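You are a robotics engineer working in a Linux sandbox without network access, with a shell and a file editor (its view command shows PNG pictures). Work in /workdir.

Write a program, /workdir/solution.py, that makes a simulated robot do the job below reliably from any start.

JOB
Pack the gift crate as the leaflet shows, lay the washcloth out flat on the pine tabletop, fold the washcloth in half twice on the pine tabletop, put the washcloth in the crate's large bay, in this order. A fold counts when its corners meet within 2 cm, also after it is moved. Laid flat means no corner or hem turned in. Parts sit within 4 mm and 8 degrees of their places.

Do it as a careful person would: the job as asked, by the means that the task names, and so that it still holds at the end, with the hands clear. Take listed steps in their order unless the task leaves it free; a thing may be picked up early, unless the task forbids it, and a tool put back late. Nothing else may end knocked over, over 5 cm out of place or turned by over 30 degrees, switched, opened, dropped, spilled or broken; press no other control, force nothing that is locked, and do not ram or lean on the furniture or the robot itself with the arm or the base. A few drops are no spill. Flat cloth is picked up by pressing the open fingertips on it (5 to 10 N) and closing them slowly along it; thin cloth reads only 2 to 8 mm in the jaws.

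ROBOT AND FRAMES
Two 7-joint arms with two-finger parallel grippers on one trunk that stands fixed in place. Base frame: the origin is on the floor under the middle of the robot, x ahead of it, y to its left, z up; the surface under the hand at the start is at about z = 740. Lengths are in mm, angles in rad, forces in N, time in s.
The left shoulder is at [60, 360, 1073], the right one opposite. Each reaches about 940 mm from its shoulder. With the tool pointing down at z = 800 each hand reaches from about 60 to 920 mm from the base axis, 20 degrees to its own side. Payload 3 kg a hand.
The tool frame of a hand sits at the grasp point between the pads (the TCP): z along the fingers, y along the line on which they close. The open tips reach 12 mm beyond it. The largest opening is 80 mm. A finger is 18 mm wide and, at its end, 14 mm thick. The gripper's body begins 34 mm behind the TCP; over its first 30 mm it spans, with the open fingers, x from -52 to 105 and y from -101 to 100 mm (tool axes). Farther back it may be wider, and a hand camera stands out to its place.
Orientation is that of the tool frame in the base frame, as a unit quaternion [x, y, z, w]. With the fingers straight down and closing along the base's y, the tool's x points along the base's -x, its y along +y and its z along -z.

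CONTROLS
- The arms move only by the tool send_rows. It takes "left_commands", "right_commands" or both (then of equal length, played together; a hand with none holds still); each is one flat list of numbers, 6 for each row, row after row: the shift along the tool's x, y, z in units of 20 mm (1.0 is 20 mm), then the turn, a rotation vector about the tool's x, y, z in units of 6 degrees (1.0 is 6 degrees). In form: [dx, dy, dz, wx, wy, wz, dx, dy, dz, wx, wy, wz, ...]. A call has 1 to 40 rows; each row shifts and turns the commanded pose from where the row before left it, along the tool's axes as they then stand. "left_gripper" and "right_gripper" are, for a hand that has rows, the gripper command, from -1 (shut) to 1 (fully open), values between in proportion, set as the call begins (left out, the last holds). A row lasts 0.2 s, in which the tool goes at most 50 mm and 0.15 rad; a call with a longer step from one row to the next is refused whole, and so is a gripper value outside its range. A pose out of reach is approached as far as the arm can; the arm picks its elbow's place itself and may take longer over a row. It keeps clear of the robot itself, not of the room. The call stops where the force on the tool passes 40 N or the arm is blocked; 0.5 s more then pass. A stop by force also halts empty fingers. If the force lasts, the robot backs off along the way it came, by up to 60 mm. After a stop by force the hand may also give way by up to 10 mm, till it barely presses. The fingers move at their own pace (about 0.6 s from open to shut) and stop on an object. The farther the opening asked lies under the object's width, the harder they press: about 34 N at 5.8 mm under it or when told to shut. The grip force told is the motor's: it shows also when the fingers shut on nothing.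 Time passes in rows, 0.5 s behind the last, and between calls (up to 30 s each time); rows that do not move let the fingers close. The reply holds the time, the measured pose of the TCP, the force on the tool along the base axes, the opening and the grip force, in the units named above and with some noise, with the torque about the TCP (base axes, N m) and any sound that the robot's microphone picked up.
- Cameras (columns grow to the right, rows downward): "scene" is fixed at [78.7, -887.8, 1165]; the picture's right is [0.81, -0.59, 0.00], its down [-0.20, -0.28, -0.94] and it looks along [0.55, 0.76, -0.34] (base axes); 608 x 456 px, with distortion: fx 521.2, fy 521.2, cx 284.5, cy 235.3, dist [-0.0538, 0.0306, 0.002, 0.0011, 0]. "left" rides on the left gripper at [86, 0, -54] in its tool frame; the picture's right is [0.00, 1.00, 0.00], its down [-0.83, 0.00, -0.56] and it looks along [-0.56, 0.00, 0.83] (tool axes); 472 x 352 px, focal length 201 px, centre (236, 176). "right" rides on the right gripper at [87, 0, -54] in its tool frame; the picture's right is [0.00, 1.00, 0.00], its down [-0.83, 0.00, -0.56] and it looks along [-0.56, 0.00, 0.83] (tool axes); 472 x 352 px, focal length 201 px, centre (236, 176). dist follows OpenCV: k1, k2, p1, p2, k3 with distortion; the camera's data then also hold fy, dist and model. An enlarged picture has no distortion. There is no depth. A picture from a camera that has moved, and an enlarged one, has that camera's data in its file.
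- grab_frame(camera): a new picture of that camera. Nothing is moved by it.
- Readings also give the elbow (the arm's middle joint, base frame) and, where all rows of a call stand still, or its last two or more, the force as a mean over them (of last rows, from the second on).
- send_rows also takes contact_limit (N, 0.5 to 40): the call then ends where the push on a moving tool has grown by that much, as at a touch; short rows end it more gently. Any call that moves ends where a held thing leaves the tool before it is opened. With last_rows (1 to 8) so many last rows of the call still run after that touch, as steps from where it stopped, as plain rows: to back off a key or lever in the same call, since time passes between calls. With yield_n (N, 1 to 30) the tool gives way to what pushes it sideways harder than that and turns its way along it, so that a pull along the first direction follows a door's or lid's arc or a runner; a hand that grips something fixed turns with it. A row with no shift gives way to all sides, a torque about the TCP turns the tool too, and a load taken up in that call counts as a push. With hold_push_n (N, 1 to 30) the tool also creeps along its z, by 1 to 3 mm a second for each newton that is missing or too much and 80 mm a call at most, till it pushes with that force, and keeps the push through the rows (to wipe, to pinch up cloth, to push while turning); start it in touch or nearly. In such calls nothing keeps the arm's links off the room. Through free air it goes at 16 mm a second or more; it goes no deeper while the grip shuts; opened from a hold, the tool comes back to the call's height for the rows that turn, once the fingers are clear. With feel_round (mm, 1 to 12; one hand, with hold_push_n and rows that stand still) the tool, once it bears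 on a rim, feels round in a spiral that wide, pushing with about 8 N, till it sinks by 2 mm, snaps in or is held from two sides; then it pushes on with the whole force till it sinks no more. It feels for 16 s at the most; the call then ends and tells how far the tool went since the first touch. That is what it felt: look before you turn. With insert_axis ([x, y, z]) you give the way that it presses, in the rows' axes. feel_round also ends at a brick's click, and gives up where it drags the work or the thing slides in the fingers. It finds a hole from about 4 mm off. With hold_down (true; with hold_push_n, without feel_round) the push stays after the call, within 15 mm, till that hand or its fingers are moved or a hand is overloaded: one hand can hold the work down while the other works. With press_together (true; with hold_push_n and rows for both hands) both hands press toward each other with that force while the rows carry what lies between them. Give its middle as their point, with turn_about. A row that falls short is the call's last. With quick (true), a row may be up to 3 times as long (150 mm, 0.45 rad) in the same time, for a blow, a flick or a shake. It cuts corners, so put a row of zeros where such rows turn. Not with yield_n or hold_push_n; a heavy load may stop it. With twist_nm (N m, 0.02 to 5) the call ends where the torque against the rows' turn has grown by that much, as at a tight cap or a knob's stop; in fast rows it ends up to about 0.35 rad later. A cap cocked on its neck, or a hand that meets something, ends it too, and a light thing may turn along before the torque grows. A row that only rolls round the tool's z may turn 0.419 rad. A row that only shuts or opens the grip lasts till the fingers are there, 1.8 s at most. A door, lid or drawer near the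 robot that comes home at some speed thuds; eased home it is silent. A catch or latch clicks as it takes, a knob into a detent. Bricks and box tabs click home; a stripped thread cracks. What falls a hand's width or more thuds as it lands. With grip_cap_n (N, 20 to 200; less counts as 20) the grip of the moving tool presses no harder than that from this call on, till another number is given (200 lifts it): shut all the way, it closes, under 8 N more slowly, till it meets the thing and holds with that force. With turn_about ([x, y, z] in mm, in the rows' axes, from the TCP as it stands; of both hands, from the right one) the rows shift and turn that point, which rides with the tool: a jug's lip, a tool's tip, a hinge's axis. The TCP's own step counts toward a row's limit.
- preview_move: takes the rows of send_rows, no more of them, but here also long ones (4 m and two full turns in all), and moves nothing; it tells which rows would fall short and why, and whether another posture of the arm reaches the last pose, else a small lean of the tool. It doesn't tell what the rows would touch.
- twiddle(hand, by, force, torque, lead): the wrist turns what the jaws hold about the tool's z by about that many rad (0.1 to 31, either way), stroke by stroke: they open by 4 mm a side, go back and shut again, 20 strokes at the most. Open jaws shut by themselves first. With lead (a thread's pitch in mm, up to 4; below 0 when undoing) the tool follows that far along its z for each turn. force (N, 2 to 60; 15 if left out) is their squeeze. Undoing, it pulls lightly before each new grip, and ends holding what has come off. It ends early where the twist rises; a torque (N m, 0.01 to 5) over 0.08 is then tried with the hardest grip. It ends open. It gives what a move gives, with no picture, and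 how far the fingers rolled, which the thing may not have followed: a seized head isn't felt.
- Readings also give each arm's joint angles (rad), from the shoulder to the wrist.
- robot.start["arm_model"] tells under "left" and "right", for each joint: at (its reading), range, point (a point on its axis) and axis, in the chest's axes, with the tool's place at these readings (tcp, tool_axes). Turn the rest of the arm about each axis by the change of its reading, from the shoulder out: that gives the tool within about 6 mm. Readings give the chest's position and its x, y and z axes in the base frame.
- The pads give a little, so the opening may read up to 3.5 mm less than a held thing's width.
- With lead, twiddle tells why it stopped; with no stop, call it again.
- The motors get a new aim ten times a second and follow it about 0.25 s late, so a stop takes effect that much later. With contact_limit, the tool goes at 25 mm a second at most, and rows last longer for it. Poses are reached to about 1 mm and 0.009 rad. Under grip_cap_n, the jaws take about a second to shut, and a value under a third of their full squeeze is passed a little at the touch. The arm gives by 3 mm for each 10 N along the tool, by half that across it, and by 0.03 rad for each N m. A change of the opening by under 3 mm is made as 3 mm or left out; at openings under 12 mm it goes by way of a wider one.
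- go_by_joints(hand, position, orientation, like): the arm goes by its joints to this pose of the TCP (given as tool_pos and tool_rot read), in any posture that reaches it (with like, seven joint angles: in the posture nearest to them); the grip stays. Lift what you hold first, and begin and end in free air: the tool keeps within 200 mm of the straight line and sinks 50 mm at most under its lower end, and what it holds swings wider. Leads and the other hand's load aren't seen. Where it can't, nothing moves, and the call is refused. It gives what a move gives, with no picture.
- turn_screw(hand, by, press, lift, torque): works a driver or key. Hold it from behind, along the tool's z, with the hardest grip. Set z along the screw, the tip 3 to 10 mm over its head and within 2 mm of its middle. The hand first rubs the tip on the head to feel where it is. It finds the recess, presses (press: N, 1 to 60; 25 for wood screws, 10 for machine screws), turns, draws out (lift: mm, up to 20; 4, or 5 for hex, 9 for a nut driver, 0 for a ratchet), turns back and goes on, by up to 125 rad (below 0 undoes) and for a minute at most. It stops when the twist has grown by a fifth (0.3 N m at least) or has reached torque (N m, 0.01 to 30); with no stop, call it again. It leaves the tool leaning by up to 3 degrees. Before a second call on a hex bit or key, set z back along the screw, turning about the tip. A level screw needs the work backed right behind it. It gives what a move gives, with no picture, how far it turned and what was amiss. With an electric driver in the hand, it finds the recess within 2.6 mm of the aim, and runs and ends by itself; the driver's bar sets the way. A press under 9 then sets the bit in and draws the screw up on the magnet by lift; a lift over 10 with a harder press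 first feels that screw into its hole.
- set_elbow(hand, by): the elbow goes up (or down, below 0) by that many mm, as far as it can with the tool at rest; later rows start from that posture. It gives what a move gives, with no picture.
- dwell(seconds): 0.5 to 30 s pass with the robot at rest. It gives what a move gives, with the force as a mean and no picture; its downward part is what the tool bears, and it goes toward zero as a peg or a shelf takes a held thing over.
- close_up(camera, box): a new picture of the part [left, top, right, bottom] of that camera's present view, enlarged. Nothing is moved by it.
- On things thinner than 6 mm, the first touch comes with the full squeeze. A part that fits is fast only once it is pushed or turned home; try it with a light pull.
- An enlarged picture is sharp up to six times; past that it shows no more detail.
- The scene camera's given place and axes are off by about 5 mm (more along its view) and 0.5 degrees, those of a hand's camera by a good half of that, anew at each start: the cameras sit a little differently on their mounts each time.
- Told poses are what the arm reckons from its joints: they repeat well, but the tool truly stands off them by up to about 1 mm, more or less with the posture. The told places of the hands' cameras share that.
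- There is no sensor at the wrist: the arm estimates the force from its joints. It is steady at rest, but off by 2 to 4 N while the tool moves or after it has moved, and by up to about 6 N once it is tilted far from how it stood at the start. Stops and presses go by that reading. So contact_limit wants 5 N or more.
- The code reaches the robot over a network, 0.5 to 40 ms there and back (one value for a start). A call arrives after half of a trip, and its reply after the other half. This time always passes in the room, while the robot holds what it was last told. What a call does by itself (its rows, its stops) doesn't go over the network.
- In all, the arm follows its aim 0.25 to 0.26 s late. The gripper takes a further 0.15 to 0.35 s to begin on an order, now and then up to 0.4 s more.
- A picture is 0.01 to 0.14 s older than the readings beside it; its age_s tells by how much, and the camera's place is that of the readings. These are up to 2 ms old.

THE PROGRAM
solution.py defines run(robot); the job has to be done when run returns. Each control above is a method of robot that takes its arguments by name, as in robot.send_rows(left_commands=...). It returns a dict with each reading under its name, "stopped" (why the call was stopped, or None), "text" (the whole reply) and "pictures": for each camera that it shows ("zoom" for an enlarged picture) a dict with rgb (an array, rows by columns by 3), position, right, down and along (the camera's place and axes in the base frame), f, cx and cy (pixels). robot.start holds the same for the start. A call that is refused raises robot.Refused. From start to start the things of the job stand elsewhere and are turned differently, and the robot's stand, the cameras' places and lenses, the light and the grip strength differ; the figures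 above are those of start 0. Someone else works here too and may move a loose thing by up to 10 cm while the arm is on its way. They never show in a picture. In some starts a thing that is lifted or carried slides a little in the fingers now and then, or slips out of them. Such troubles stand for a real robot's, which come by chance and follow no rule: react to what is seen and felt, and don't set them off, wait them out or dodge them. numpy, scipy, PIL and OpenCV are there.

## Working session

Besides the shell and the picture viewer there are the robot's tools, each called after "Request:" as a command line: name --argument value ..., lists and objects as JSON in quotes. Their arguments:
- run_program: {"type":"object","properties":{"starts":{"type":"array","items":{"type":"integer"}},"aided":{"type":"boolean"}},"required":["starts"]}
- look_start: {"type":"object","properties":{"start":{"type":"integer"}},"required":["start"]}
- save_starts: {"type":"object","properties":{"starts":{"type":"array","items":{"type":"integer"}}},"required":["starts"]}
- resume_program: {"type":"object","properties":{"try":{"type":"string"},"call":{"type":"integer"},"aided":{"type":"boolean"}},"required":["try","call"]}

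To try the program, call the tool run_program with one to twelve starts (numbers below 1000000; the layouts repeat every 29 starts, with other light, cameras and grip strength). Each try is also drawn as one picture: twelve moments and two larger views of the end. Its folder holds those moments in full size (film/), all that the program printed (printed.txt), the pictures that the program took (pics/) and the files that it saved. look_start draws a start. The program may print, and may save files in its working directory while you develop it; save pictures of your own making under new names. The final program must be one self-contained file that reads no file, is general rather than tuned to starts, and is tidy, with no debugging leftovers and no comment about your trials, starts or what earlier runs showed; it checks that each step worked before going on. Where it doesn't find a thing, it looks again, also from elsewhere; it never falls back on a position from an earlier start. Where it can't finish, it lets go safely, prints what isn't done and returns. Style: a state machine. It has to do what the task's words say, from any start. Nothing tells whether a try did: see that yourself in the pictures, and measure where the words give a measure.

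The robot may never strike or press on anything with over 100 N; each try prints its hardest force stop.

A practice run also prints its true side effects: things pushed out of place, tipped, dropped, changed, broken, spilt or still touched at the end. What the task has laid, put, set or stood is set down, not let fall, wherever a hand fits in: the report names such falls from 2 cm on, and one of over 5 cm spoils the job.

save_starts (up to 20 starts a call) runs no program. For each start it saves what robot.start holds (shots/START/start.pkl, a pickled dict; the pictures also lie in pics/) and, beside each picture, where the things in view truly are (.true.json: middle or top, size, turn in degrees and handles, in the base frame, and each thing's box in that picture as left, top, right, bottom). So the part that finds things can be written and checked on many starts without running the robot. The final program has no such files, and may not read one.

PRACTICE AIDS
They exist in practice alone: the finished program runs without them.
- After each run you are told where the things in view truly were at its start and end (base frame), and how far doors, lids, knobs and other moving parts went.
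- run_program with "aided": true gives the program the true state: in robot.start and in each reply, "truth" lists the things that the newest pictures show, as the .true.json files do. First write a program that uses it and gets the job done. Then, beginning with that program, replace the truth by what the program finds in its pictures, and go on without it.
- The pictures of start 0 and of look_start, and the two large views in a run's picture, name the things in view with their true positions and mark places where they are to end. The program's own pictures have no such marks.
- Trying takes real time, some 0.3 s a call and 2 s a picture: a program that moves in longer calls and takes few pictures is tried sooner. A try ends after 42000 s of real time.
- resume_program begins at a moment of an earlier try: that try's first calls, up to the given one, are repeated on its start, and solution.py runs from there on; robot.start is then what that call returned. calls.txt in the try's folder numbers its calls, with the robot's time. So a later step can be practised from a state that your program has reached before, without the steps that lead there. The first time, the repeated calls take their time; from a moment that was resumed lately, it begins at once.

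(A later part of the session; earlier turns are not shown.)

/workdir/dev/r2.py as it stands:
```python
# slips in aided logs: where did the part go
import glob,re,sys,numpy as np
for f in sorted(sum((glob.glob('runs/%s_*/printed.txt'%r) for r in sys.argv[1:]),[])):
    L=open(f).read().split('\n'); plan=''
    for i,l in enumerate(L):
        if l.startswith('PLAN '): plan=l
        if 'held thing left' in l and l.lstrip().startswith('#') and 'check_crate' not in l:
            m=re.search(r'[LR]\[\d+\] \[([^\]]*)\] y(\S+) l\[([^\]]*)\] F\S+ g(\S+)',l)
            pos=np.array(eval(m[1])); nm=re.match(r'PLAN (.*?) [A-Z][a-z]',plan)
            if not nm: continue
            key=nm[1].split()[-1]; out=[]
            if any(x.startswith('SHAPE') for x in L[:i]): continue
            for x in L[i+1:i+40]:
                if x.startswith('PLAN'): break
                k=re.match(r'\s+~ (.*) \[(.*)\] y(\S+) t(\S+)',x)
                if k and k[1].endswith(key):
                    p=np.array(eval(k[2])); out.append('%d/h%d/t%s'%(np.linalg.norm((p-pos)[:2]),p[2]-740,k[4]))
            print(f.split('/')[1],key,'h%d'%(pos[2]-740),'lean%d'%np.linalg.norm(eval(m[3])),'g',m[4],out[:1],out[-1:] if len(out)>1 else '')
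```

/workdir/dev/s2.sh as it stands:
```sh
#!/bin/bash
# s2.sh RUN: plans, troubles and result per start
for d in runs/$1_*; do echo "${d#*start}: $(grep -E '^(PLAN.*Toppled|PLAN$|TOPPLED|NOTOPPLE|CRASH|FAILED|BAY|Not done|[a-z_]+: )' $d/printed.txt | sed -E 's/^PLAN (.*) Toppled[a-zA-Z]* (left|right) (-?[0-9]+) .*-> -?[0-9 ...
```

Request:
run_program --starts '[245,251,252,258,303,311,392,408,422,424,428,241]' --aided true

```text
start 245: the program ran to its end; ended at 294 s after 166 calls; force stops 0; side effects: none; picture: runs/054_start245/film.png
truly, at the start (base frame, mm): crate divider middle [709.0, -217.0, 771.0], turned 1.0 degrees; bubble bath bottle middle [548.0, -234.0, 782.0], turned 6.0 degrees; lip balm middle [466.0, -395.0, 769.0], turned -38.0 degrees; guest soap middle [538.0, -307.0, 760.0], turned -90.0 degrees; gift ball middle [523.0, -393.0, 765.0], turned -84.0 degrees; gift ball middle [758.0, -309.0, 765.0], turned 123.0 degrees; gift ball middle [475.0, -242.0, 765.0], turned -166.0 degrees; washcloth middle [716.0, 263.0, 760.0], its own corners [[741.0, 346.0, 743.0], [657.0, 281.0, 744.0], [731.0, 89.0, 743.0], [823.0, 279.0, 743.0]], 36% lying open; pine tabletop top [748.0, -10.0, 740.0], turned -90.0 degrees; crate's large bay top [592.0, -75.0, 745.0], turned -90.0 degrees; divider rest middle [709.0, -217.0, 749.0], turned -89.0 degrees; pine gift crate middle [656.0, -75.0, 760.0], turned -90.0 degrees; leaflet middle [932.0, -200.0, 873.0], turned -90.0 degrees
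truly, at the end (base frame, mm): crate divider middle [689.0, -79.0, 772.0], turned 90.0 degrees; bubble bath bottle middle [787.0, -15.0, 806.0], turned 36.0 degrees; lip balm middle [786.0, -64.0, 793.0], turned -157.0 degrees; guest soap middle [785.0, -133.0, 784.0], turned 90.0 degrees; gift ball middle [727.0, -18.0, 789.0], turned -46.0 degrees; gift ball middle [725.0, -81.0, 789.0], turned 122.0 degrees; gift ball middle [726.0, -143.0, 789.0], turned -136.0 degrees; washcloth middle [716.0, 263.0, 760.0], its own corners [[741.0, 346.0, 743.0], [657.0, 281.0, 744.0], [731.0, 89.0, 743.0], [823.0, 279.0, 743.0]], 36% lying open; pine tabletop top [748.0, -10.0, 740.0], turned -90.0 degrees; crate's large bay top [593.0, -80.0, 745.0], turned -90.0 degrees
truly, parts that move: light switch rocker turns from -7 (shut) to 7 (open) degrees: 7 at the start, 7 to 7 on the way, 7 at the end
6 -143.7   -0.3   24. ] [ 725.6 -143.2   -0.3   24. ] 0.68
  shows green ball 1.0
  shows green ball 1.0
  meas pink ball [726.3 -17.7  -0.3  24. ] [726.3 -17.8  -0.3  24. ] 0.57
  shows pink ball 1.0
  shows pink ball 1.0
  #166 t293.7 R[13] [420.3,-558.6,1041.6] y20.0 l[-0.4,-0.2] F[-2.8,-1.6,0.5] g80.1 n0 
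Not done: lay the washcloth flat, fold it once, fold it twice, put it in the bay
CPU 22

start 251: the program ran to its end; ended at 232 s after 125 calls; force stops 0; side effects: none; picture: runs/054_start251/film.png
truly, at the start (base frame, mm): crate divider middle [555.0, -279.0, 771.0], turned 2.0 degrees; bubble bath bottle middle [670.0, -378.0, 782.0], turned -34.0 degrees; lip balm middle [590.0, -462.0, 769.0], turned -118.0 degrees; guest soap middle [591.0, -394.0, 760.0], turned -118.0 degrees; gift ball middle [406.0, -326.0, 765.0], turned -111.0 degrees; gift ball middle [513.0, -360.0, 765.0], turned -90.0 degrees; gift ball middle [427.0, -423.0, 765.0], turned 38.0 degrees; washcloth middle [569.0, 198.0, 759.0], its own corners [[593.0, 291.0, 743.0], [508.0, 222.0, 743.0], [576.0, 22.0, 743.0], [677.0, 213.0, 743.0]], 37% lying open; pine tabletop top [648.0, -60.0, 740.0], turned -90.0 degrees; crate's large bay top [492.0, -125.0, 745.0], turned -90.0 degrees; divider rest middle [555.0, -279.0, 749.0], turned -88.0 degrees; pine gift crate middle [556.0, -125.0, 760.0], turned -90.0 degrees
truly, at the end (base frame, mm): crate divider middle [591.0, -130.0, 772.0], turned 90.0 degrees; bubble bath bottle middle [686.0, -63.0, 806.0], turned -48.0 degrees; lip balm middle [687.0, -113.0, 793.0], turned -118.0 degrees; guest soap middle [687.0, -181.0, 784.0], turned 90.0 degrees; gift ball middle [628.0, -66.0, 789.0], turned -50.0 degrees; gift ball middle [627.0, -129.0, 790.0], turned 41.0 degrees; gift ball middle [627.0, -192.0, 789.0], turned 38.0 degrees; washcloth middle [569.0, 198.0, 759.0], its own corners [[593.0, 291.0, 743.0], [508.0, 222.0, 743.0], [576.0, 22.0, 743.0], [677.0, 213.0, 743.0]], 37% lying open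; pine tabletop top [648.0, -60.0, 740.0], turned -90.0 degrees; crate's large bay top [494.0, -130.0, 745.0], turned -90.0 degrees; divider rest middle [555.0, -279.0, 749.0], turned -88.0 degrees
truly, parts that move: light switch rocker turns from -7 (shut) to 7 (open) degrees: 7 at the start, 7 to 7 on the way, 7 at the end
.1 -191.9    0.1   24. ] [ 627.9 -191.8    0.1   24. ] 0.58
  shows green ball 1.0
  shows green ball 1.0
  meas pink ball [627.9 -65.9   0.1  24. ] [628.4 -66.1   0.1  24. ] 0.54
  shows pink ball 0.99
  shows pink ball 1.0
  #125 t232.3 R[11] [420.3,-559.8,1040.0] y19.9 l[-0.1,-0.1] F[0.1,0.0,0.3] g79.9 n0 
Not done: lay the washcloth flat, fold it once, fold it twice, put it in the bay
CPU 18

start 252: the program ran to its end; ended at 340 s after 203 calls; force stops 0; side effects: none; picture: runs/054_start252/film.png
truly, at the start (base frame, mm): crate divider middle [663.0, -287.0, 771.0], turned -6.0 degrees; bubble bath bottle middle [560.0, -464.0, 782.0], turned -176.0 degrees; lip balm middle [799.0, -423.0, 769.0], turned -144.0 degrees; guest soap middle [756.0, -442.0, 760.0], turned 94.0 degrees; gift ball middle [496.0, -437.0, 765.0], turned -81.0 degrees; gift ball middle [693.0, -361.0, 765.0], turned 157.0 degrees; gift ball middle [592.0, -367.0, 765.0], turned -123.0 degrees; washcloth middle [627.0, 188.0, 759.0], its own corners [[599.0, 282.0, 743.0], [563.0, 175.0, 743.0], [728.0, 41.0, 743.0], [714.0, 265.0, 744.0]], 38% lying open; pine tabletop top [748.0, -60.0, 740.0], turned -90.0 degrees; crate's large bay top [592.0, -125.0, 745.0], turned -90.0 degrees; divider rest middle [663.0, -287.0, 749.0], turned -96.0 degrees; pine gift crate middle [656.0, -125.0, 760.0], turned -90.0 degrees; leaflet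 middle [932.0, -250.0, 873.0], turned -90.0 degrees
truly, at the end (base frame, mm): crate divider middle [688.0, -129.0, 772.0], turned -90.0 degrees; bubble bath bottle middle [785.0, -62.0, 806.0], turned -177.0 degrees; lip balm middle [786.0, -113.0, 793.0], turned -151.0 degrees; guest soap middle [784.0, -181.0, 784.0], turned 90.0 degrees; gift ball middle [726.0, -65.0, 789.0], turned -40.0 degrees; gift ball middle [724.0, -130.0, 789.0], turned 158.0 degrees; gift ball middle [725.0, -193.0, 789.0], turned -69.0 degrees; washcloth middle [627.0, 188.0, 759.0], its own corners [[599.0, 282.0, 743.0], [563.0, 175.0, 743.0], [728.0, 41.0, 743.0], [714.0, 265.0, 744.0]], 38% lying open; pine tabletop top [748.0, -60.0, 740.0], turned -90.0 degrees; crate's large bay top [592.0, -129.0, 745.0], turned -90.0 degrees
truly, parts that move: light switch rocker turns from -7 (shut) to 7 (open) degrees: 7 at the start, 7 to 7 on the way, 7 at the end
nk ball 1.0
  #202 t338.3 R[13] [419.6,-560.5,1039.9] y20.0 l[0.3,0.3] F[0.9,0.6,-0.7] g79.9 n0 
  #203 t339.8 R[0] [420.5,-560.3,1039.8] y19.9 l[0.2,0.0] F[-0.5,1.3,-0.1] g79.9 n0 hand=right position=[419.6,-560.5,1039.9] like=[-0.956,-0.386,0.45,2.553,0.0,0.965,-0.798] orientation=[-0.174,0.985,0.002,0.003]
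Not done: lay the washcloth flat, fold it once, fold it twice, put it in the bay
CPU 37

start 258: the program ran to its end; ended at 578 s after 258 calls; force stops 0; side effects: none; picture: runs/054_start258/film.png
truly, at the start (base frame, mm): crate divider middle [693.0, -230.0, 771.0], turned -13.0 degrees; bubble bath bottle middle [626.0, -370.0, 782.0], turned -130.0 degrees; lip balm middle [653.0, -311.0, 769.0], turned -19.0 degrees; guest soap middle [742.0, -395.0, 760.0], turned -30.0 degrees; gift ball middle [536.0, -235.0, 765.0], turned 140.0 degrees; gift ball middle [832.0, -374.0, 765.0], turned -114.0 degrees; gift ball middle [730.0, -314.0, 765.0], turned 15.0 degrees; washcloth middle [724.0, 243.0, 759.0], its own corners [[770.0, 329.0, 743.0], [668.0, 266.0, 743.0], [742.0, 73.0, 743.0], [835.0, 242.0, 743.0]], 35% lying open; pine tabletop top [798.0, -10.0, 740.0], turned -90.0 degrees; crate's large bay top [642.0, -75.0, 745.0], turned -90.0 degrees; divider rest middle [693.0, -230.0, 749.0], turned -103.0 degrees; pine gift crate middle [706.0, -75.0, 760.0], turned -90.0 degrees; leaflet middle [982.0, -200.0, 873.0], turned -90.0 degrees
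truly, at the end (base frame, mm): crate divider middle [711.0, -207.0, 754.0], turned 3.0 degrees; bubble bath bottle middle [626.0, -370.0, 782.0], turned -130.0 degrees; lip balm middle [653.0, -311.0, 769.0], turned -19.0 degrees; guest soap middle [742.0, -395.0, 760.0], turned -30.0 degrees; gift ball middle [536.0, -235.0, 765.0], turned 140.0 degrees; gift ball middle [832.0, -374.0, 765.0], turned -114.0 degrees; gift ball middle [730.0, -314.0, 765.0], turned 15.0 degrees; washcloth middle [724.0, 243.0, 759.0], its own corners [[770.0, 329.0, 743.0], [668.0, 266.0, 743.0], [742.0, 73.0, 743.0], [835.0, 242.0, 743.0]], 35% lying open; pine tabletop top [798.0, -10.0, 740.0], turned -90.0 degrees; crate's large bay top [641.0, -75.0, 745.0], turned -90.0 degrees
 F[0.4,-1.5,-0.4] g80.1 n0 
  #257 close_up {'camera': 'left', 'box': [100, 0, 356, 288]}
  meas divider [719.4  43.2  -0.6   5. ] [718.9  42.4   0.1   5. ] 0.27
find_parts: the divider is nowhere to be seen
  #258 t578.0 L[7] [449.1,380.0,1060.2] y0.1 l[-13.8,-0.2] F[0.4,-2.1,-0.3] g80.1 n0 
Not done: pack the crate, lay the washcloth flat, fold it once, fold it twice, put it in the bay
CPU 268

start 303: the program ran to its end; ended at 321 s after 174 calls; force stops 0; side effects: none; picture: runs/054_start303/film.png
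truly, at the start (base frame, mm): crate divider middle [709.0, -217.0, 771.0], turned 1.0 degrees; bubble bath bottle middle [548.0, -234.0, 782.0], turned 6.0 degrees; lip balm middle [466.0, -395.0, 769.0], turned -38.0 degrees; guest soap middle [538.0, -307.0, 760.0], turned -90.0 degrees; gift ball middle [523.0, -393.0, 765.0], turned -84.0 degrees; gift ball middle [758.0, -309.0, 765.0], turned 123.0 degrees; gift ball middle [475.0, -242.0, 765.0], turned -166.0 degrees; washcloth middle [716.0, 263.0, 760.0], its own corners [[741.0, 346.0, 743.0], [657.0, 281.0, 744.0], [731.0, 89.0, 743.0], [823.0, 279.0, 743.0]], 36% lying open; pine tabletop top [748.0, -10.0, 740.0], turned -90.0 degrees; crate's large bay top [592.0, -75.0, 745.0], turned -90.0 degrees; divider rest middle [709.0, -217.0, 749.0], turned -89.0 degrees
truly, at the end (base frame, mm): crate divider middle [688.0, -78.0, 772.0], turned 90.0 degrees; bubble bath bottle middle [785.0, -14.0, 806.0], turned 34.0 degrees; lip balm middle [784.0, -63.0, 793.0], turned -158.0 degrees; guest soap middle [783.0, -131.0, 784.0], turned 90.0 degrees; gift ball middle [724.0, -16.0, 789.0], turned -54.0 degrees; gift ball middle [723.0, -80.0, 789.0], turned 122.0 degrees; gift ball middle [722.0, -142.0, 789.0], turned 117.0 degrees; washcloth middle [716.0, 263.0, 760.0], its own corners [[741.0, 346.0, 743.0], [657.0, 281.0, 744.0], [731.0, 89.0, 743.0], [823.0, 279.0, 743.0]], 36% lying open; pine tabletop top [748.0, -10.0, 740.0], turned -90.0 degrees; crate's large bay top [592.0, -78.0, 745.0], turned -91.0 degrees
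truly, parts that move: light switch rocker turns from -7 (shut) to 7 (open) degrees: 7 at the start, 7 to 7 on the way, 7 at the end
1.0
  #173 t318.8 R[13] [418.8,-560.2,1041.2] y20.0 l[0.0,-0.1] F[0.2,1.6,0.4] g79.9 n0 
  #174 t320.5 R[0] [419.2,-559.4,1041.5] y20.1 l[0.1,0.0] F[0.0,0.3,0.2] g79.9 n0 hand=right position=[418.8,-560.2,1041.2] like=[-0.9470000000000001,-0.396,0.45,2.55,0.0,0.976,-0.75] orientation=[-0.174,0.985,-0.001,0.0]
Not done: lay the washcloth flat, fold it once, fold it twice, put it in the bay
CPU 23

start 311: the program ran to its end; ended at 346 s after 178 calls; force stops 0; side effects: none; picture: runs/054_start311/film.png
truly, at the start (base frame, mm): crate divider middle [698.0, -173.0, 771.0], turned 3.0 degrees; bubble bath bottle middle [743.0, -251.0, 782.0], turned 89.0 degrees; lip balm middle [683.0, -350.0, 769.0], turned 87.0 degrees; guest soap middle [750.0, -326.0, 760.0], turned -20.0 degrees; gift ball middle [586.0, -357.0, 765.0], turned 97.0 degrees; gift ball middle [542.0, -185.0, 765.0], turned -24.0 degrees; gift ball middle [643.0, -276.0, 765.0], turned 36.0 degrees; washcloth middle [645.0, 293.0, 761.0], its own corners [[677.0, 384.0, 743.0], [592.0, 316.0, 743.0], [641.0, 119.0, 747.0], [760.0, 308.0, 744.0]], 33% lying open; pine tabletop top [798.0, 40.0, 740.0], turned -90.0 degrees; crate's large bay top [642.0, -25.0, 745.0], turned -90.0 degrees; divider rest middle [698.0, -173.0, 749.0], turned -87.0 degrees; pine gift crate middle [706.0, -25.0, 760.0], turned -90.0 degrees
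truly, at the end (base frame, mm): crate divider middle [739.0, -30.0, 772.0], turned 90.0 degrees; bubble bath bottle middle [837.0, 35.0, 806.0], turned -167.0 degrees; lip balm middle [836.0, -15.0, 793.0], turned -33.0 degrees; guest soap middle [835.0, -83.0, 784.0], turned 90.0 degrees; gift ball middle [777.0, 33.0, 789.0], turned 96.0 degrees; gift ball middle [775.0, -31.0, 789.0], turned -98.0 degrees; gift ball middle [776.0, -93.0, 789.0], turned 81.0 degrees; washcloth middle [645.0, 293.0, 761.0], its own corners [[677.0, 384.0, 743.0], [592.0, 316.0, 743.0], [641.0, 119.0, 747.0], [760.0, 308.0, 744.0]], 33% lying open; crate's large bay top [643.0, -30.0, 745.0], turned -90.0 degrees
truly, parts that move: light switch rocker turns from -7 (shut) to 7 (open) degrees: 7 at the start, 7 to 7 on the way, 7 at the end
 #177 t343.4 R[14] [422.9,-561.0,1039.2] y20.1 l[-0.2,-0.0] F[0.3,0.9,2.1] g80.0 n0 
  #178 t345.6 R[0] [422.9,-561.3,1039.1] y20.1 l[-0.2,-0.0] F[0.2,1.1,2.6] g80.0 n0 hand=right position=[422.9,-561.0,1039.2] like=[-0.9510000000000001,-0.367,0.45,2.541,0.0,0.967,-0.812] orientation=[-0.175,0.985,0.0,-0.002]
Not done: lay the washcloth flat, fold it once, fold it twice, put it in the bay
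CPU 33

start 392: the program ran to its end; ended at 354 s after 180 calls; force stops 0; side effects: none; picture: runs/054_start392/film.png
truly, at the start (base frame, mm): crate divider middle [701.0, -72.0, 771.0], turned -6.0 degrees; bubble bath bottle middle [739.0, -204.0, 782.0], turned 50.0 degrees; lip balm middle [652.0, -136.0, 769.0], turned -178.0 degrees; guest soap middle [831.0, -220.0, 760.0], turned 45.0 degrees; gift ball middle [540.0, -236.0, 765.0], turned -83.0 degrees; gift ball middle [660.0, -220.0, 765.0], turned -6.0 degrees; gift ball middle [823.0, -139.0, 765.0], turned -85.0 degrees; washcloth middle [686.0, 403.0, 759.0], its own corners [[700.0, 491.0, 743.0], [626.0, 417.0, 743.0], [715.0, 228.0, 743.0], [791.0, 433.0, 744.0]], 37% lying open; pine tabletop top [798.0, 140.0, 740.0], turned -90.0 degrees; crate's large bay top [641.0, 75.0, 745.0], turned -90.0 degrees; divider rest middle [701.0, -72.0, 749.0], turned -96.0 degrees; pine gift crate middle [706.0, 75.0, 760.0], turned -90.0 degrees
truly, at the end (base frame, mm): crate divider middle [736.0, 70.0, 772.0], turned 90.0 degrees; bubble bath bottle middle [831.0, 135.0, 806.0], turned 141.0 degrees; lip balm middle [831.0, 85.0, 793.0], turned -178.0 degrees; guest soap middle [831.0, 19.0, 784.0], turned 90.0 degrees; gift ball middle [771.0, 133.0, 789.0], turned -73.0 degrees; gift ball middle [771.0, 68.0, 789.0], turned -111.0 degrees; gift ball middle [770.0, 6.0, 789.0], turned -54.0 degrees; washcloth middle [686.0, 403.0, 759.0], its own corners [[700.0, 491.0, 743.0], [626.0, 417.0, 743.0], [715.0, 228.0, 743.0], [791.0, 433.0, 744.0]], 37% lying open; pine tabletop top [798.0, 140.0, 740.0], turned -90.0 degrees; crate's large bay top [640.0, 70.0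, 745.0], turned -90.0 degrees
truly, parts that move: light switch rocker turns from -7 (shut) to 7 (open) degrees: 7 at the start, 7 to 7 on the way, 7 at the end
 pink ball 1.0
  #179 t352.3 R[16] [419.4,-561.1,1039.4] y20.0 l[0.2,0.3] F[0.6,1.7,1.1] g79.5 n0 
  #180 t353.8 R[0] [419.1,-560.8,1039.6] y20.1 l[0.2,0.2] F[0.3,0.6,2.2] g79.5 n0 hand=right position=[419.4,-561.1,1039.4] like=[-0.958,-0.379,0.45,2.552,0.0,0.965,-0.813] orientation=[-0.174,0.985,0.002,0.002]
Not done: lay the washcloth flat, fold it once, fold it twice, put it in the bay
CPU 26

start 408: the program ran to its end; ended at 315 s after 187 calls; force stops 0; side effects: none; picture: runs/054_start408/film.png
truly, at the start (base frame, mm): crate divider middle [647.0, -170.0, 771.0], turned 1.0 degrees; bubble bath bottle middle [792.0, -260.0, 782.0], turned 146.0 degrees; lip balm middle [718.0, -333.0, 769.0], turned 89.0 degrees; guest soap middle [709.0, -268.0, 760.0], turned 25.0 degrees; gift ball middle [494.0, -235.0, 765.0], turned -117.0 degrees; gift ball middle [583.0, -364.0, 765.0], turned -78.0 degrees; gift ball middle [509.0, -315.0, 765.0], turned 4.0 degrees; washcloth middle [645.0, 304.0, 759.0], its own corners [[634.0, 399.0, 743.0], [580.0, 305.0, 743.0], [721.0, 145.0, 743.0], [745.0, 359.0, 746.0]], 37% lying open; pine tabletop top [748.0, 40.0, 740.0], turned -90.0 degrees; crate's large bay top [592.0, -25.0, 745.0], turned -90.0 degrees; divider rest middle [647.0, -170.0, 749.0], turned -89.0 degrees; pine gift crate middle [656.0, -25.0, 760.0], turned -90.0 degrees; leaflet middle [932.0, -150.0, 873.0], turned -90.0 degrees
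truly, at the end (base frame, mm): crate divider middle [688.0, -29.0, 772.0], turned 90.0 degrees; bubble bath bottle middle [785.0, 38.0, 806.0], turned -154.0 degrees; lip balm middle [784.0, -12.0, 793.0], turned 60.0 degrees; guest soap middle [784.0, -80.0, 784.0], turned 90.0 degrees; gift ball middle [725.0, 35.0, 789.0], turned 13.0 degrees; gift ball middle [724.0, -28.0, 789.0], turned 177.0 degrees; gift ball middle [725.0, -92.0, 789.0], turned -2.0 degrees; washcloth middle [645.0, 304.0, 759.0], its own corners [[634.0, 399.0, 743.0], [580.0, 305.0, 743.0], [721.0, 145.0, 743.0], [745.0, 359.0, 746.0]], 37% lying open; pine tabletop top [748.0, 40.0, 740.0], turned -90.0 degrees; crate's large bay top [592.0, -29.0, 745.0], turned -90.0 degrees
truly, parts that move: light switch rocker turns from -7 (shut) to 7 (open) degrees: 7 at the start, 7 to 7 on the way, 7 at the end
 ball [724.6 -90.9   0.3  24. ] [724.9 -91.2   0.3  24. ] 0.86
  shows green ball 1.0
  shows green ball 1.0
  meas pink ball [723.9  35.1   0.3  24. ] [724.8  35.7   0.3  24. ] 0.58
  shows pink ball 1.0
  shows pink ball 1.0
  #187 t314.6 R[14] [420.2,-560.4,1042.0] y20.3 l[0.2,0.4] F[0.1,1.8,0.0] g79.9 n0 
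Not done: lay the washcloth flat, fold it once, fold it twice, put it in the bay
CPU 25

start 422: the program ran to its end; ended at 225 s after 125 calls; force stops 0; side effects: none; picture: runs/054_start422/film.png
truly, at the start (base frame, mm): crate divider middle [623.0, -224.0, 771.0], turned 1.0 degrees; bubble bath bottle middle [657.0, -387.0, 782.0], turned -54.0 degrees; lip balm middle [713.0, -326.0, 769.0], turned -30.0 degrees; guest soap middle [631.0, -312.0, 760.0], turned -115.0 degrees; gift ball middle [450.0, -241.0, 765.0], turned 12.0 degrees; gift ball middle [543.0, -363.0, 765.0], turned 12.0 degrees; gift ball middle [462.0, -327.0, 765.0], turned 21.0 degrees; washcloth middle [574.0, 223.0, 759.0], its own corners [[586.0, 319.0, 743.0], [512.0, 236.0, 743.0], [606.0, 49.0, 743.0], [682.0, 254.0, 746.0]], 37% lying open; pine tabletop top [698.0, -10.0, 740.0], turned -90.0 degrees; crate's large bay top [542.0, -75.0, 745.0], turned -90.0 degrees; divider rest middle [623.0, -224.0, 749.0], turned -89.0 degrees; pine gift crate middle [606.0, -75.0, 760.0], turned -90.0 degrees; leaflet middle [882.0, -200.0, 873.0], turned -90.0 degrees
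truly, at the end (base frame, mm): crate divider middle [639.0, -81.0, 772.0], turned 90.0 degrees; bubble bath bottle middle [737.0, -17.0, 806.0], turned -54.0 degrees; lip balm middle [735.0, -67.0, 793.0], turned -30.0 degrees; guest soap middle [734.0, -134.0, 784.0], turned 90.0 degrees; gift ball middle [676.0, -20.0, 789.0], turned -139.0 degrees; gift ball middle [675.0, -82.0, 789.0], turned -93.0 degrees; gift ball middle [674.0, -145.0, 789.0], turned 20.0 degrees; washcloth middle [574.0, 223.0, 759.0], its own corners [[586.0, 319.0, 743.0], [512.0, 236.0, 743.0], [606.0, 49.0, 743.0], [682.0, 254.0, 746.0]], 37% lying open; pine tabletop top [698.0, -10.0, 740.0], turned -90.0 degrees; crate's large bay top [543.0, -81.0, 745.0], turned -90.0 degrees
truly, parts that move: light switch rocker turns from -7 (shut) to 7 (open) degrees: 7 at the start, 7 to 7 on the way, 7 at the end
.7 -145.5   -0.6   24. ] [ 674.7 -145.1   -0.6   24. ] 0.58
  shows green ball 1.0
  shows green ball 1.0
  meas pink ball [676.1 -19.5  -0.6  24. ] [676.7 -20.5  -0.6  24. ] 0.58
  shows pink ball 1.0
  shows pink ball 0.99
  #125 t225.5 R[13] [420.0,-560.3,1039.9] y20.2 l[0.3,-0.2] F[0.7,0.4,-1.2] g80.0 n0 
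Not done: lay the washcloth flat, fold it once, fold it twice, put it in the bay
CPU 18

start 424: the program ran to its end; ended at 257 s after 140 calls; force stops 0; side effects: none; picture: runs/054_start424/film.png
truly, at the start (base frame, mm): crate divider middle [550.0, -232.0, 771.0], turned 3.0 degrees; bubble bath bottle middle [542.0, -388.0, 782.0], turned -124.0 degrees; lip balm middle [548.0, -289.0, 769.0], turned 47.0 degrees; guest soap middle [627.0, -349.0, 760.0], turned -175.0 degrees; gift ball middle [405.0, -381.0, 765.0], turned 165.0 degrees; gift ball middle [648.0, -421.0, 765.0], turned 108.0 degrees; gift ball middle [402.0, -274.0, 765.0], turned -46.0 degrees; washcloth middle [590.0, 251.0, 759.0], its own corners [[563.0, 346.0, 743.0], [525.0, 239.0, 743.0], [695.0, 108.0, 743.0], [679.0, 326.0, 744.0]], 39% lying open; pine tabletop top [648.0, -10.0, 740.0], turned -90.0 degrees; crate's large bay top [492.0, -75.0, 745.0], turned -90.0 degrees; divider rest middle [550.0, -232.0, 749.0], turned -87.0 degrees; pine gift crate middle [556.0, -75.0, 760.0], turned -90.0 degrees; leaflet middle [832.0, -200.0, 873.0], turned -90.0 degrees
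truly, at the end (base frame, mm): crate divider middle [588.0, -78.0, 772.0], turned 90.0 degrees; bubble bath bottle middle [684.0, -13.0, 806.0], turned -124.0 degrees; lip balm middle [685.0, -63.0, 793.0], turned 106.0 degrees; guest soap middle [683.0, -130.0, 784.0], turned 90.0 degrees; gift ball middle [623.0, -15.0, 789.0], turned -153.0 degrees; gift ball middle [623.0, -78.0, 789.0], turned 93.0 degrees; gift ball middle [623.0, -142.0, 789.0], turned -11.0 degrees; washcloth middle [590.0, 251.0, 759.0], its own corners [[563.0, 346.0, 743.0], [525.0, 239.0, 743.0], [695.0, 108.0, 743.0], [679.0, 326.0, 744.0]], 39% lying open; pine tabletop top [648.0, -10.0, 740.0], turned -90.0 degrees; crate's large bay top [492.0, -78.0, 745.0], turned -90.0 degrees
truly, parts that move: light switch rocker turns from -7 (shut) to 7 (open) degrees: 7 at the start, 7 to 7 on the way, 7 at the end
3.3 -140.1   -0.1   24. ] [ 623.3 -140.8   -0.1   24. ] 0.81
  shows green ball 1.0
  shows green ball 1.0
  meas pink ball [623.5 -14.1  -0.1  24. ] [623.5 -13.9  -0.1  24. ] 0.67
  shows pink ball 1.0
  shows pink ball 0.99
  #140 t257.3 R[12] [420.4,-560.6,1038.7] y20.3 l[0.2,0.2] F[2.3,1.3,-3.7] g80.0 n0 
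Not done: lay the washcloth flat, fold it once, fold it twice, put it in the bay
CPU 19

start 428: the program ran to its end; ended at 284 s after 157 calls; force stops 0; side effects: none; picture: runs/054_start428/film.png
truly, at the start (base frame, mm): crate divider middle [609.0, -232.0, 771.0], turned 0.0 degrees; bubble bath bottle middle [554.0, -366.0, 782.0], turned -140.0 degrees; lip balm middle [573.0, -306.0, 769.0], turned 53.0 degrees; guest soap middle [718.0, -371.0, 760.0], turned -65.0 degrees; gift ball middle [463.0, -392.0, 765.0], turned -94.0 degrees; gift ball middle [443.0, -217.0, 765.0], turned 6.0 degrees; gift ball middle [479.0, -301.0, 765.0], turned -114.0 degrees; washcloth middle [630.0, 261.0, 760.0], its own corners [[678.0, 351.0, 743.0], [576.0, 286.0, 743.0], [648.0, 91.0, 743.0], [744.0, 261.0, 743.0]], 36% lying open; pine tabletop top [698.0, -10.0, 740.0], turned -90.0 degrees; crate's large bay top [542.0, -75.0, 745.0], turned -90.0 degrees; pine gift crate middle [606.0, -75.0, 760.0], turned -90.0 degrees; divider rest middle [609.0, -232.0, 749.0], turned -90.0 degrees; leaflet middle [882.0, -200.0, 873.0], turned -90.0 degrees; light switch rocker middle [984.0, -380.0, 1193.0], turned to 7.0 degrees (shut -7.0, open 7.0)
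truly, at the end (base frame, mm): crate divider middle [638.0, -80.0, 772.0], turned 90.0 degrees; bubble bath bottle middle [736.0, -14.0, 806.0], turned -141.0 degrees; lip balm middle [734.0, -64.0, 793.0], turned 97.0 degrees; guest soap middle [735.0, -132.0, 784.0], turned -90.0 degrees; gift ball middle [676.0, -16.0, 789.0], turned -49.0 degrees; gift ball middle [675.0, -79.0, 789.0], turned 96.0 degrees; gift ball middle [674.0, -142.0, 789.0], turned 140.0 degrees; washcloth middle [630.0, 261.0, 760.0], its own corners [[678.0, 351.0, 743.0], [576.0, 286.0, 743.0], [648.0, 91.0, 743.0], [744.0, 261.0, 743.0]], 36% lying open; pine tabletop top [698.0, -10.0, 740.0], turned -90.0 degrees; crate's large bay top [542.0, -80.0, 745.0], turned -90.0 degrees
truly, parts that move: light switch rocker turns from -7 (shut) to 7 (open) degrees: 7 at the start, 7 to 7 on the way, 7 at the end
.1 -141.4   -0.8   24. ] [ 674.  -140.8   -0.8   24. ] 0.83
  shows green ball 1.0
  shows green ball 1.0
  meas pink ball [675.7 -15.4  -0.8  24. ] [676.  -15.8  -0.8  24. ] 0.6
  shows pink ball 0.98
  shows pink ball 1.0
  #157 t284.4 R[13] [419.0,-557.8,1039.4] y20.0 l[0.0,-0.2] F[-0.5,0.1,-0.1] g79.8 n0 
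Not done: lay the washcloth flat, fold it once, fold it twice, put it in the bay
CPU 38

start 241: the program ran to its end; ended at 643 s after 327 calls; force stops 1, the hardest at 45 N; side effects: none; picture: runs/054_start241/film.png
truly, at the start (base frame, mm): crate divider middle [622.0, -169.0, 771.0], turned 0.0 degrees; bubble bath bottle middle [630.0, -266.0, 782.0], turned -10.0 degrees; lip balm middle [794.0, -242.0, 769.0], turned -160.0 degrees; guest soap middle [676.0, -326.0, 760.0], turned 5.0 degrees; gift ball middle [519.0, -344.0, 765.0], turned -90.0 degrees; gift ball middle [717.0, -261.0, 765.0], turned -46.0 degrees; gift ball middle [535.0, -274.0, 765.0], turned 160.0 degrees; washcloth middle [608.0, 291.0, 759.0], its own corners [[622.0, 379.0, 743.0], [547.0, 304.0, 743.0], [641.0, 116.0, 743.0], [710.0, 320.0, 744.0]], 37% lying open; pine tabletop top [748.0, 40.0, 740.0], turned -90.0 degrees; crate's large bay top [592.0, -25.0, 745.0], turned -90.0 degrees; divider rest middle [622.0, -169.0, 749.0], turned -90.0 degrees; pine gift crate middle [656.0, -25.0, 760.0], turned -90.0 degrees; leaflet middle [936.0, -157.0, 873.0], turned -90.0 degrees
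truly, at the end (base frame, mm): crate divider middle [691.0, -34.0, 772.0], turned 89.0 degrees; bubble bath bottle middle [788.0, 27.0, 806.0], turned -71.0 degrees; lip balm middle [789.0, -21.0, 793.0], turned 101.0 degrees; guest soap middle [785.0, -88.0, 784.0], turned 89.0 degrees; gift ball middle [730.0, 26.0, 789.0], turned -61.0 degrees; gift ball middle [727.0, -37.0, 789.0], turned -48.0 degrees; gift ball middle [725.0, -98.0, 789.0], turned -157.0 degrees; washcloth middle [608.0, 291.0, 759.0], its own corners [[622.0, 379.0, 743.0], [547.0, 304.0, 743.0], [641.0, 116.0, 743.0], [710.0, 320.0, 744.0]], 37% lying open; pine tabletop top [748.0, 40.0, 740.0], turned -90.0 degrees; crate's large bay top [595.0, -33.0, 745.0], turned -91.0 degrees
truly, parts that move: light switch rocker turns from -7 (shut) to 7 (open) degrees: 7 at the start, 7 to 7 on the way, 7 at the end
4,0.8] g80.1 n0  TXT stops so far: 1,the hardest at 45 N
  #327 t643.1 R[0] [421.1,-560.0,1040.8] y20.3 l[0.0,-0.1] F[-1.0,1.3,0.6] g80.1 n0 hand=right position=[421.0,-559.8,1040.9] like=[-0.944,-0.389,0.45,2.546,0.0,0.974,-0.754] orientation=[-0.175,0.985,-0.003,0.0] TXT stops so far: 1,the hardest at 45 N
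Not done: lay the washcloth flat, fold it once, fold it twice, put it in the bay
CPU 136
```

```bash
cd /workdir; cp tmp/sol_052.py solution.py; python3 dev/r2.py 054; dev/s2.sh 054 600; grep -h grip_cap runs/054_start{245,251,422,424}/printed.txt | sed -E 's/.* (g[0-9.]+ n[0-9]+).*/\1/' | tr '\n' '|'
```

```text
054_start241 balm h126 lean10 g 16.5 ['8/h14/t96'] ['8/h10/t90']
054_start241 balm h97 lean4 g 54.6 ['70/h10/t90'] 
054_start241 bottle h75 lean0 g 27.0 ['2/h42/t0'] 
054_start245 ball h133 lean29 g 44.7 ['45/h25/t0'] 
054_start252 balm h127 lean0 g 14.4 ['42/h29/t1'] ['42/h29/t0']
054_start252 ball h37 lean9 g 45.0 ['1/h30/t0'] ['230/h49/t0']
054_start252 ball h54 lean0 g 43.6 ['1/h25/t0'] 
054_start252 ball h114 lean0 g 45.4 ['53/h25/t0'] 
054_start258 divider h114 lean0 g 0.0 ['28/h14/t92'] ['28/h14/t90']
054_start303 ball h116 lean19 g 41.2 ['118/h49/t0'] ['169/h25/t0']
054_start311 soap h57 lean0 g 53.2 ['0/h20/t0'] 
054_start392 ball h133 lean10 g 45.3 ['47/h25/t0'] 
054_start408 ball h114 lean19 g 45.4 ['65/h25/t0'] 
054_start408 ball h54 lean20 g 45.0 ['1/h25/t0'] 
054_start428 divider h114 lean0 g 0.0 ['15/h31/t7'] 
241: carry: SLIP|PLAN|PLAN|nudge: the right hand was stopped on its way: stopped in row 4 (right hand): the force on the tool passed its limit at 45 N (the readings are from after the stop); the commanded pose is now the measured one|PLAN|PLAN|T(lip balm -5>-5)|set_down: SLIP|pick: the bottle is not firmly in the jaws|T(lip balm 15>-75)|Not done: lay|
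245: carry: SLIP|Not done: lay|
251: Not done: lay|
252: carry: SLIP|pick: the green ball is not firmly in the jaws|carry: SLIP|Not done: lay|
258: carry: SLIP|find_parts: the divider is nowhere to be seen|PLAN|PLAN|PLAN|PLAN|PLAN|find_parts: the divider is nowhere to be seen|find_parts: the divider is nowhere to be seen|PLAN|find_parts: the divider is nowhere to be seen|Not done: pack|
303: carry: SLIP|Not done: lay|
311: pick: the soap is not firmly in the jaws|Not done: lay|
392: carry: SLIP|Not done: lay|
408: carry: SLIP|pick: the green ball is not firmly in the jaws|Not done: lay|
422: Not done: lay|
424: Not done: lay|
428: carry: SLIP|Not done: lay|
g4.4 n29|g23.9 n17|g55.9 n17|g19.2 n17|g33.0 n6|g32.5 n15|g45.5 n15|g47.3 n18|g46.5 n20|g46.0 n0|g45.5 n18|g4.4 n30|g55.9 n18|g19.2 n19|g32.9 n7|g32.6 n16|g46.6 n18|g47.0 n17|g46.2 n18|g4.8 n25|g55.9 n20|g19.1 n20|g32.9 n8|g32.2 n16|g45.3 n15|g46.2 n20|g47.1 n20|g4.3 n37|g24.2 n18|g56.2 n18|g19.5 n18|g32.8 n6|g32.4 n18|g46.4 n18|g46.4 n17|g45.6 n18|
```

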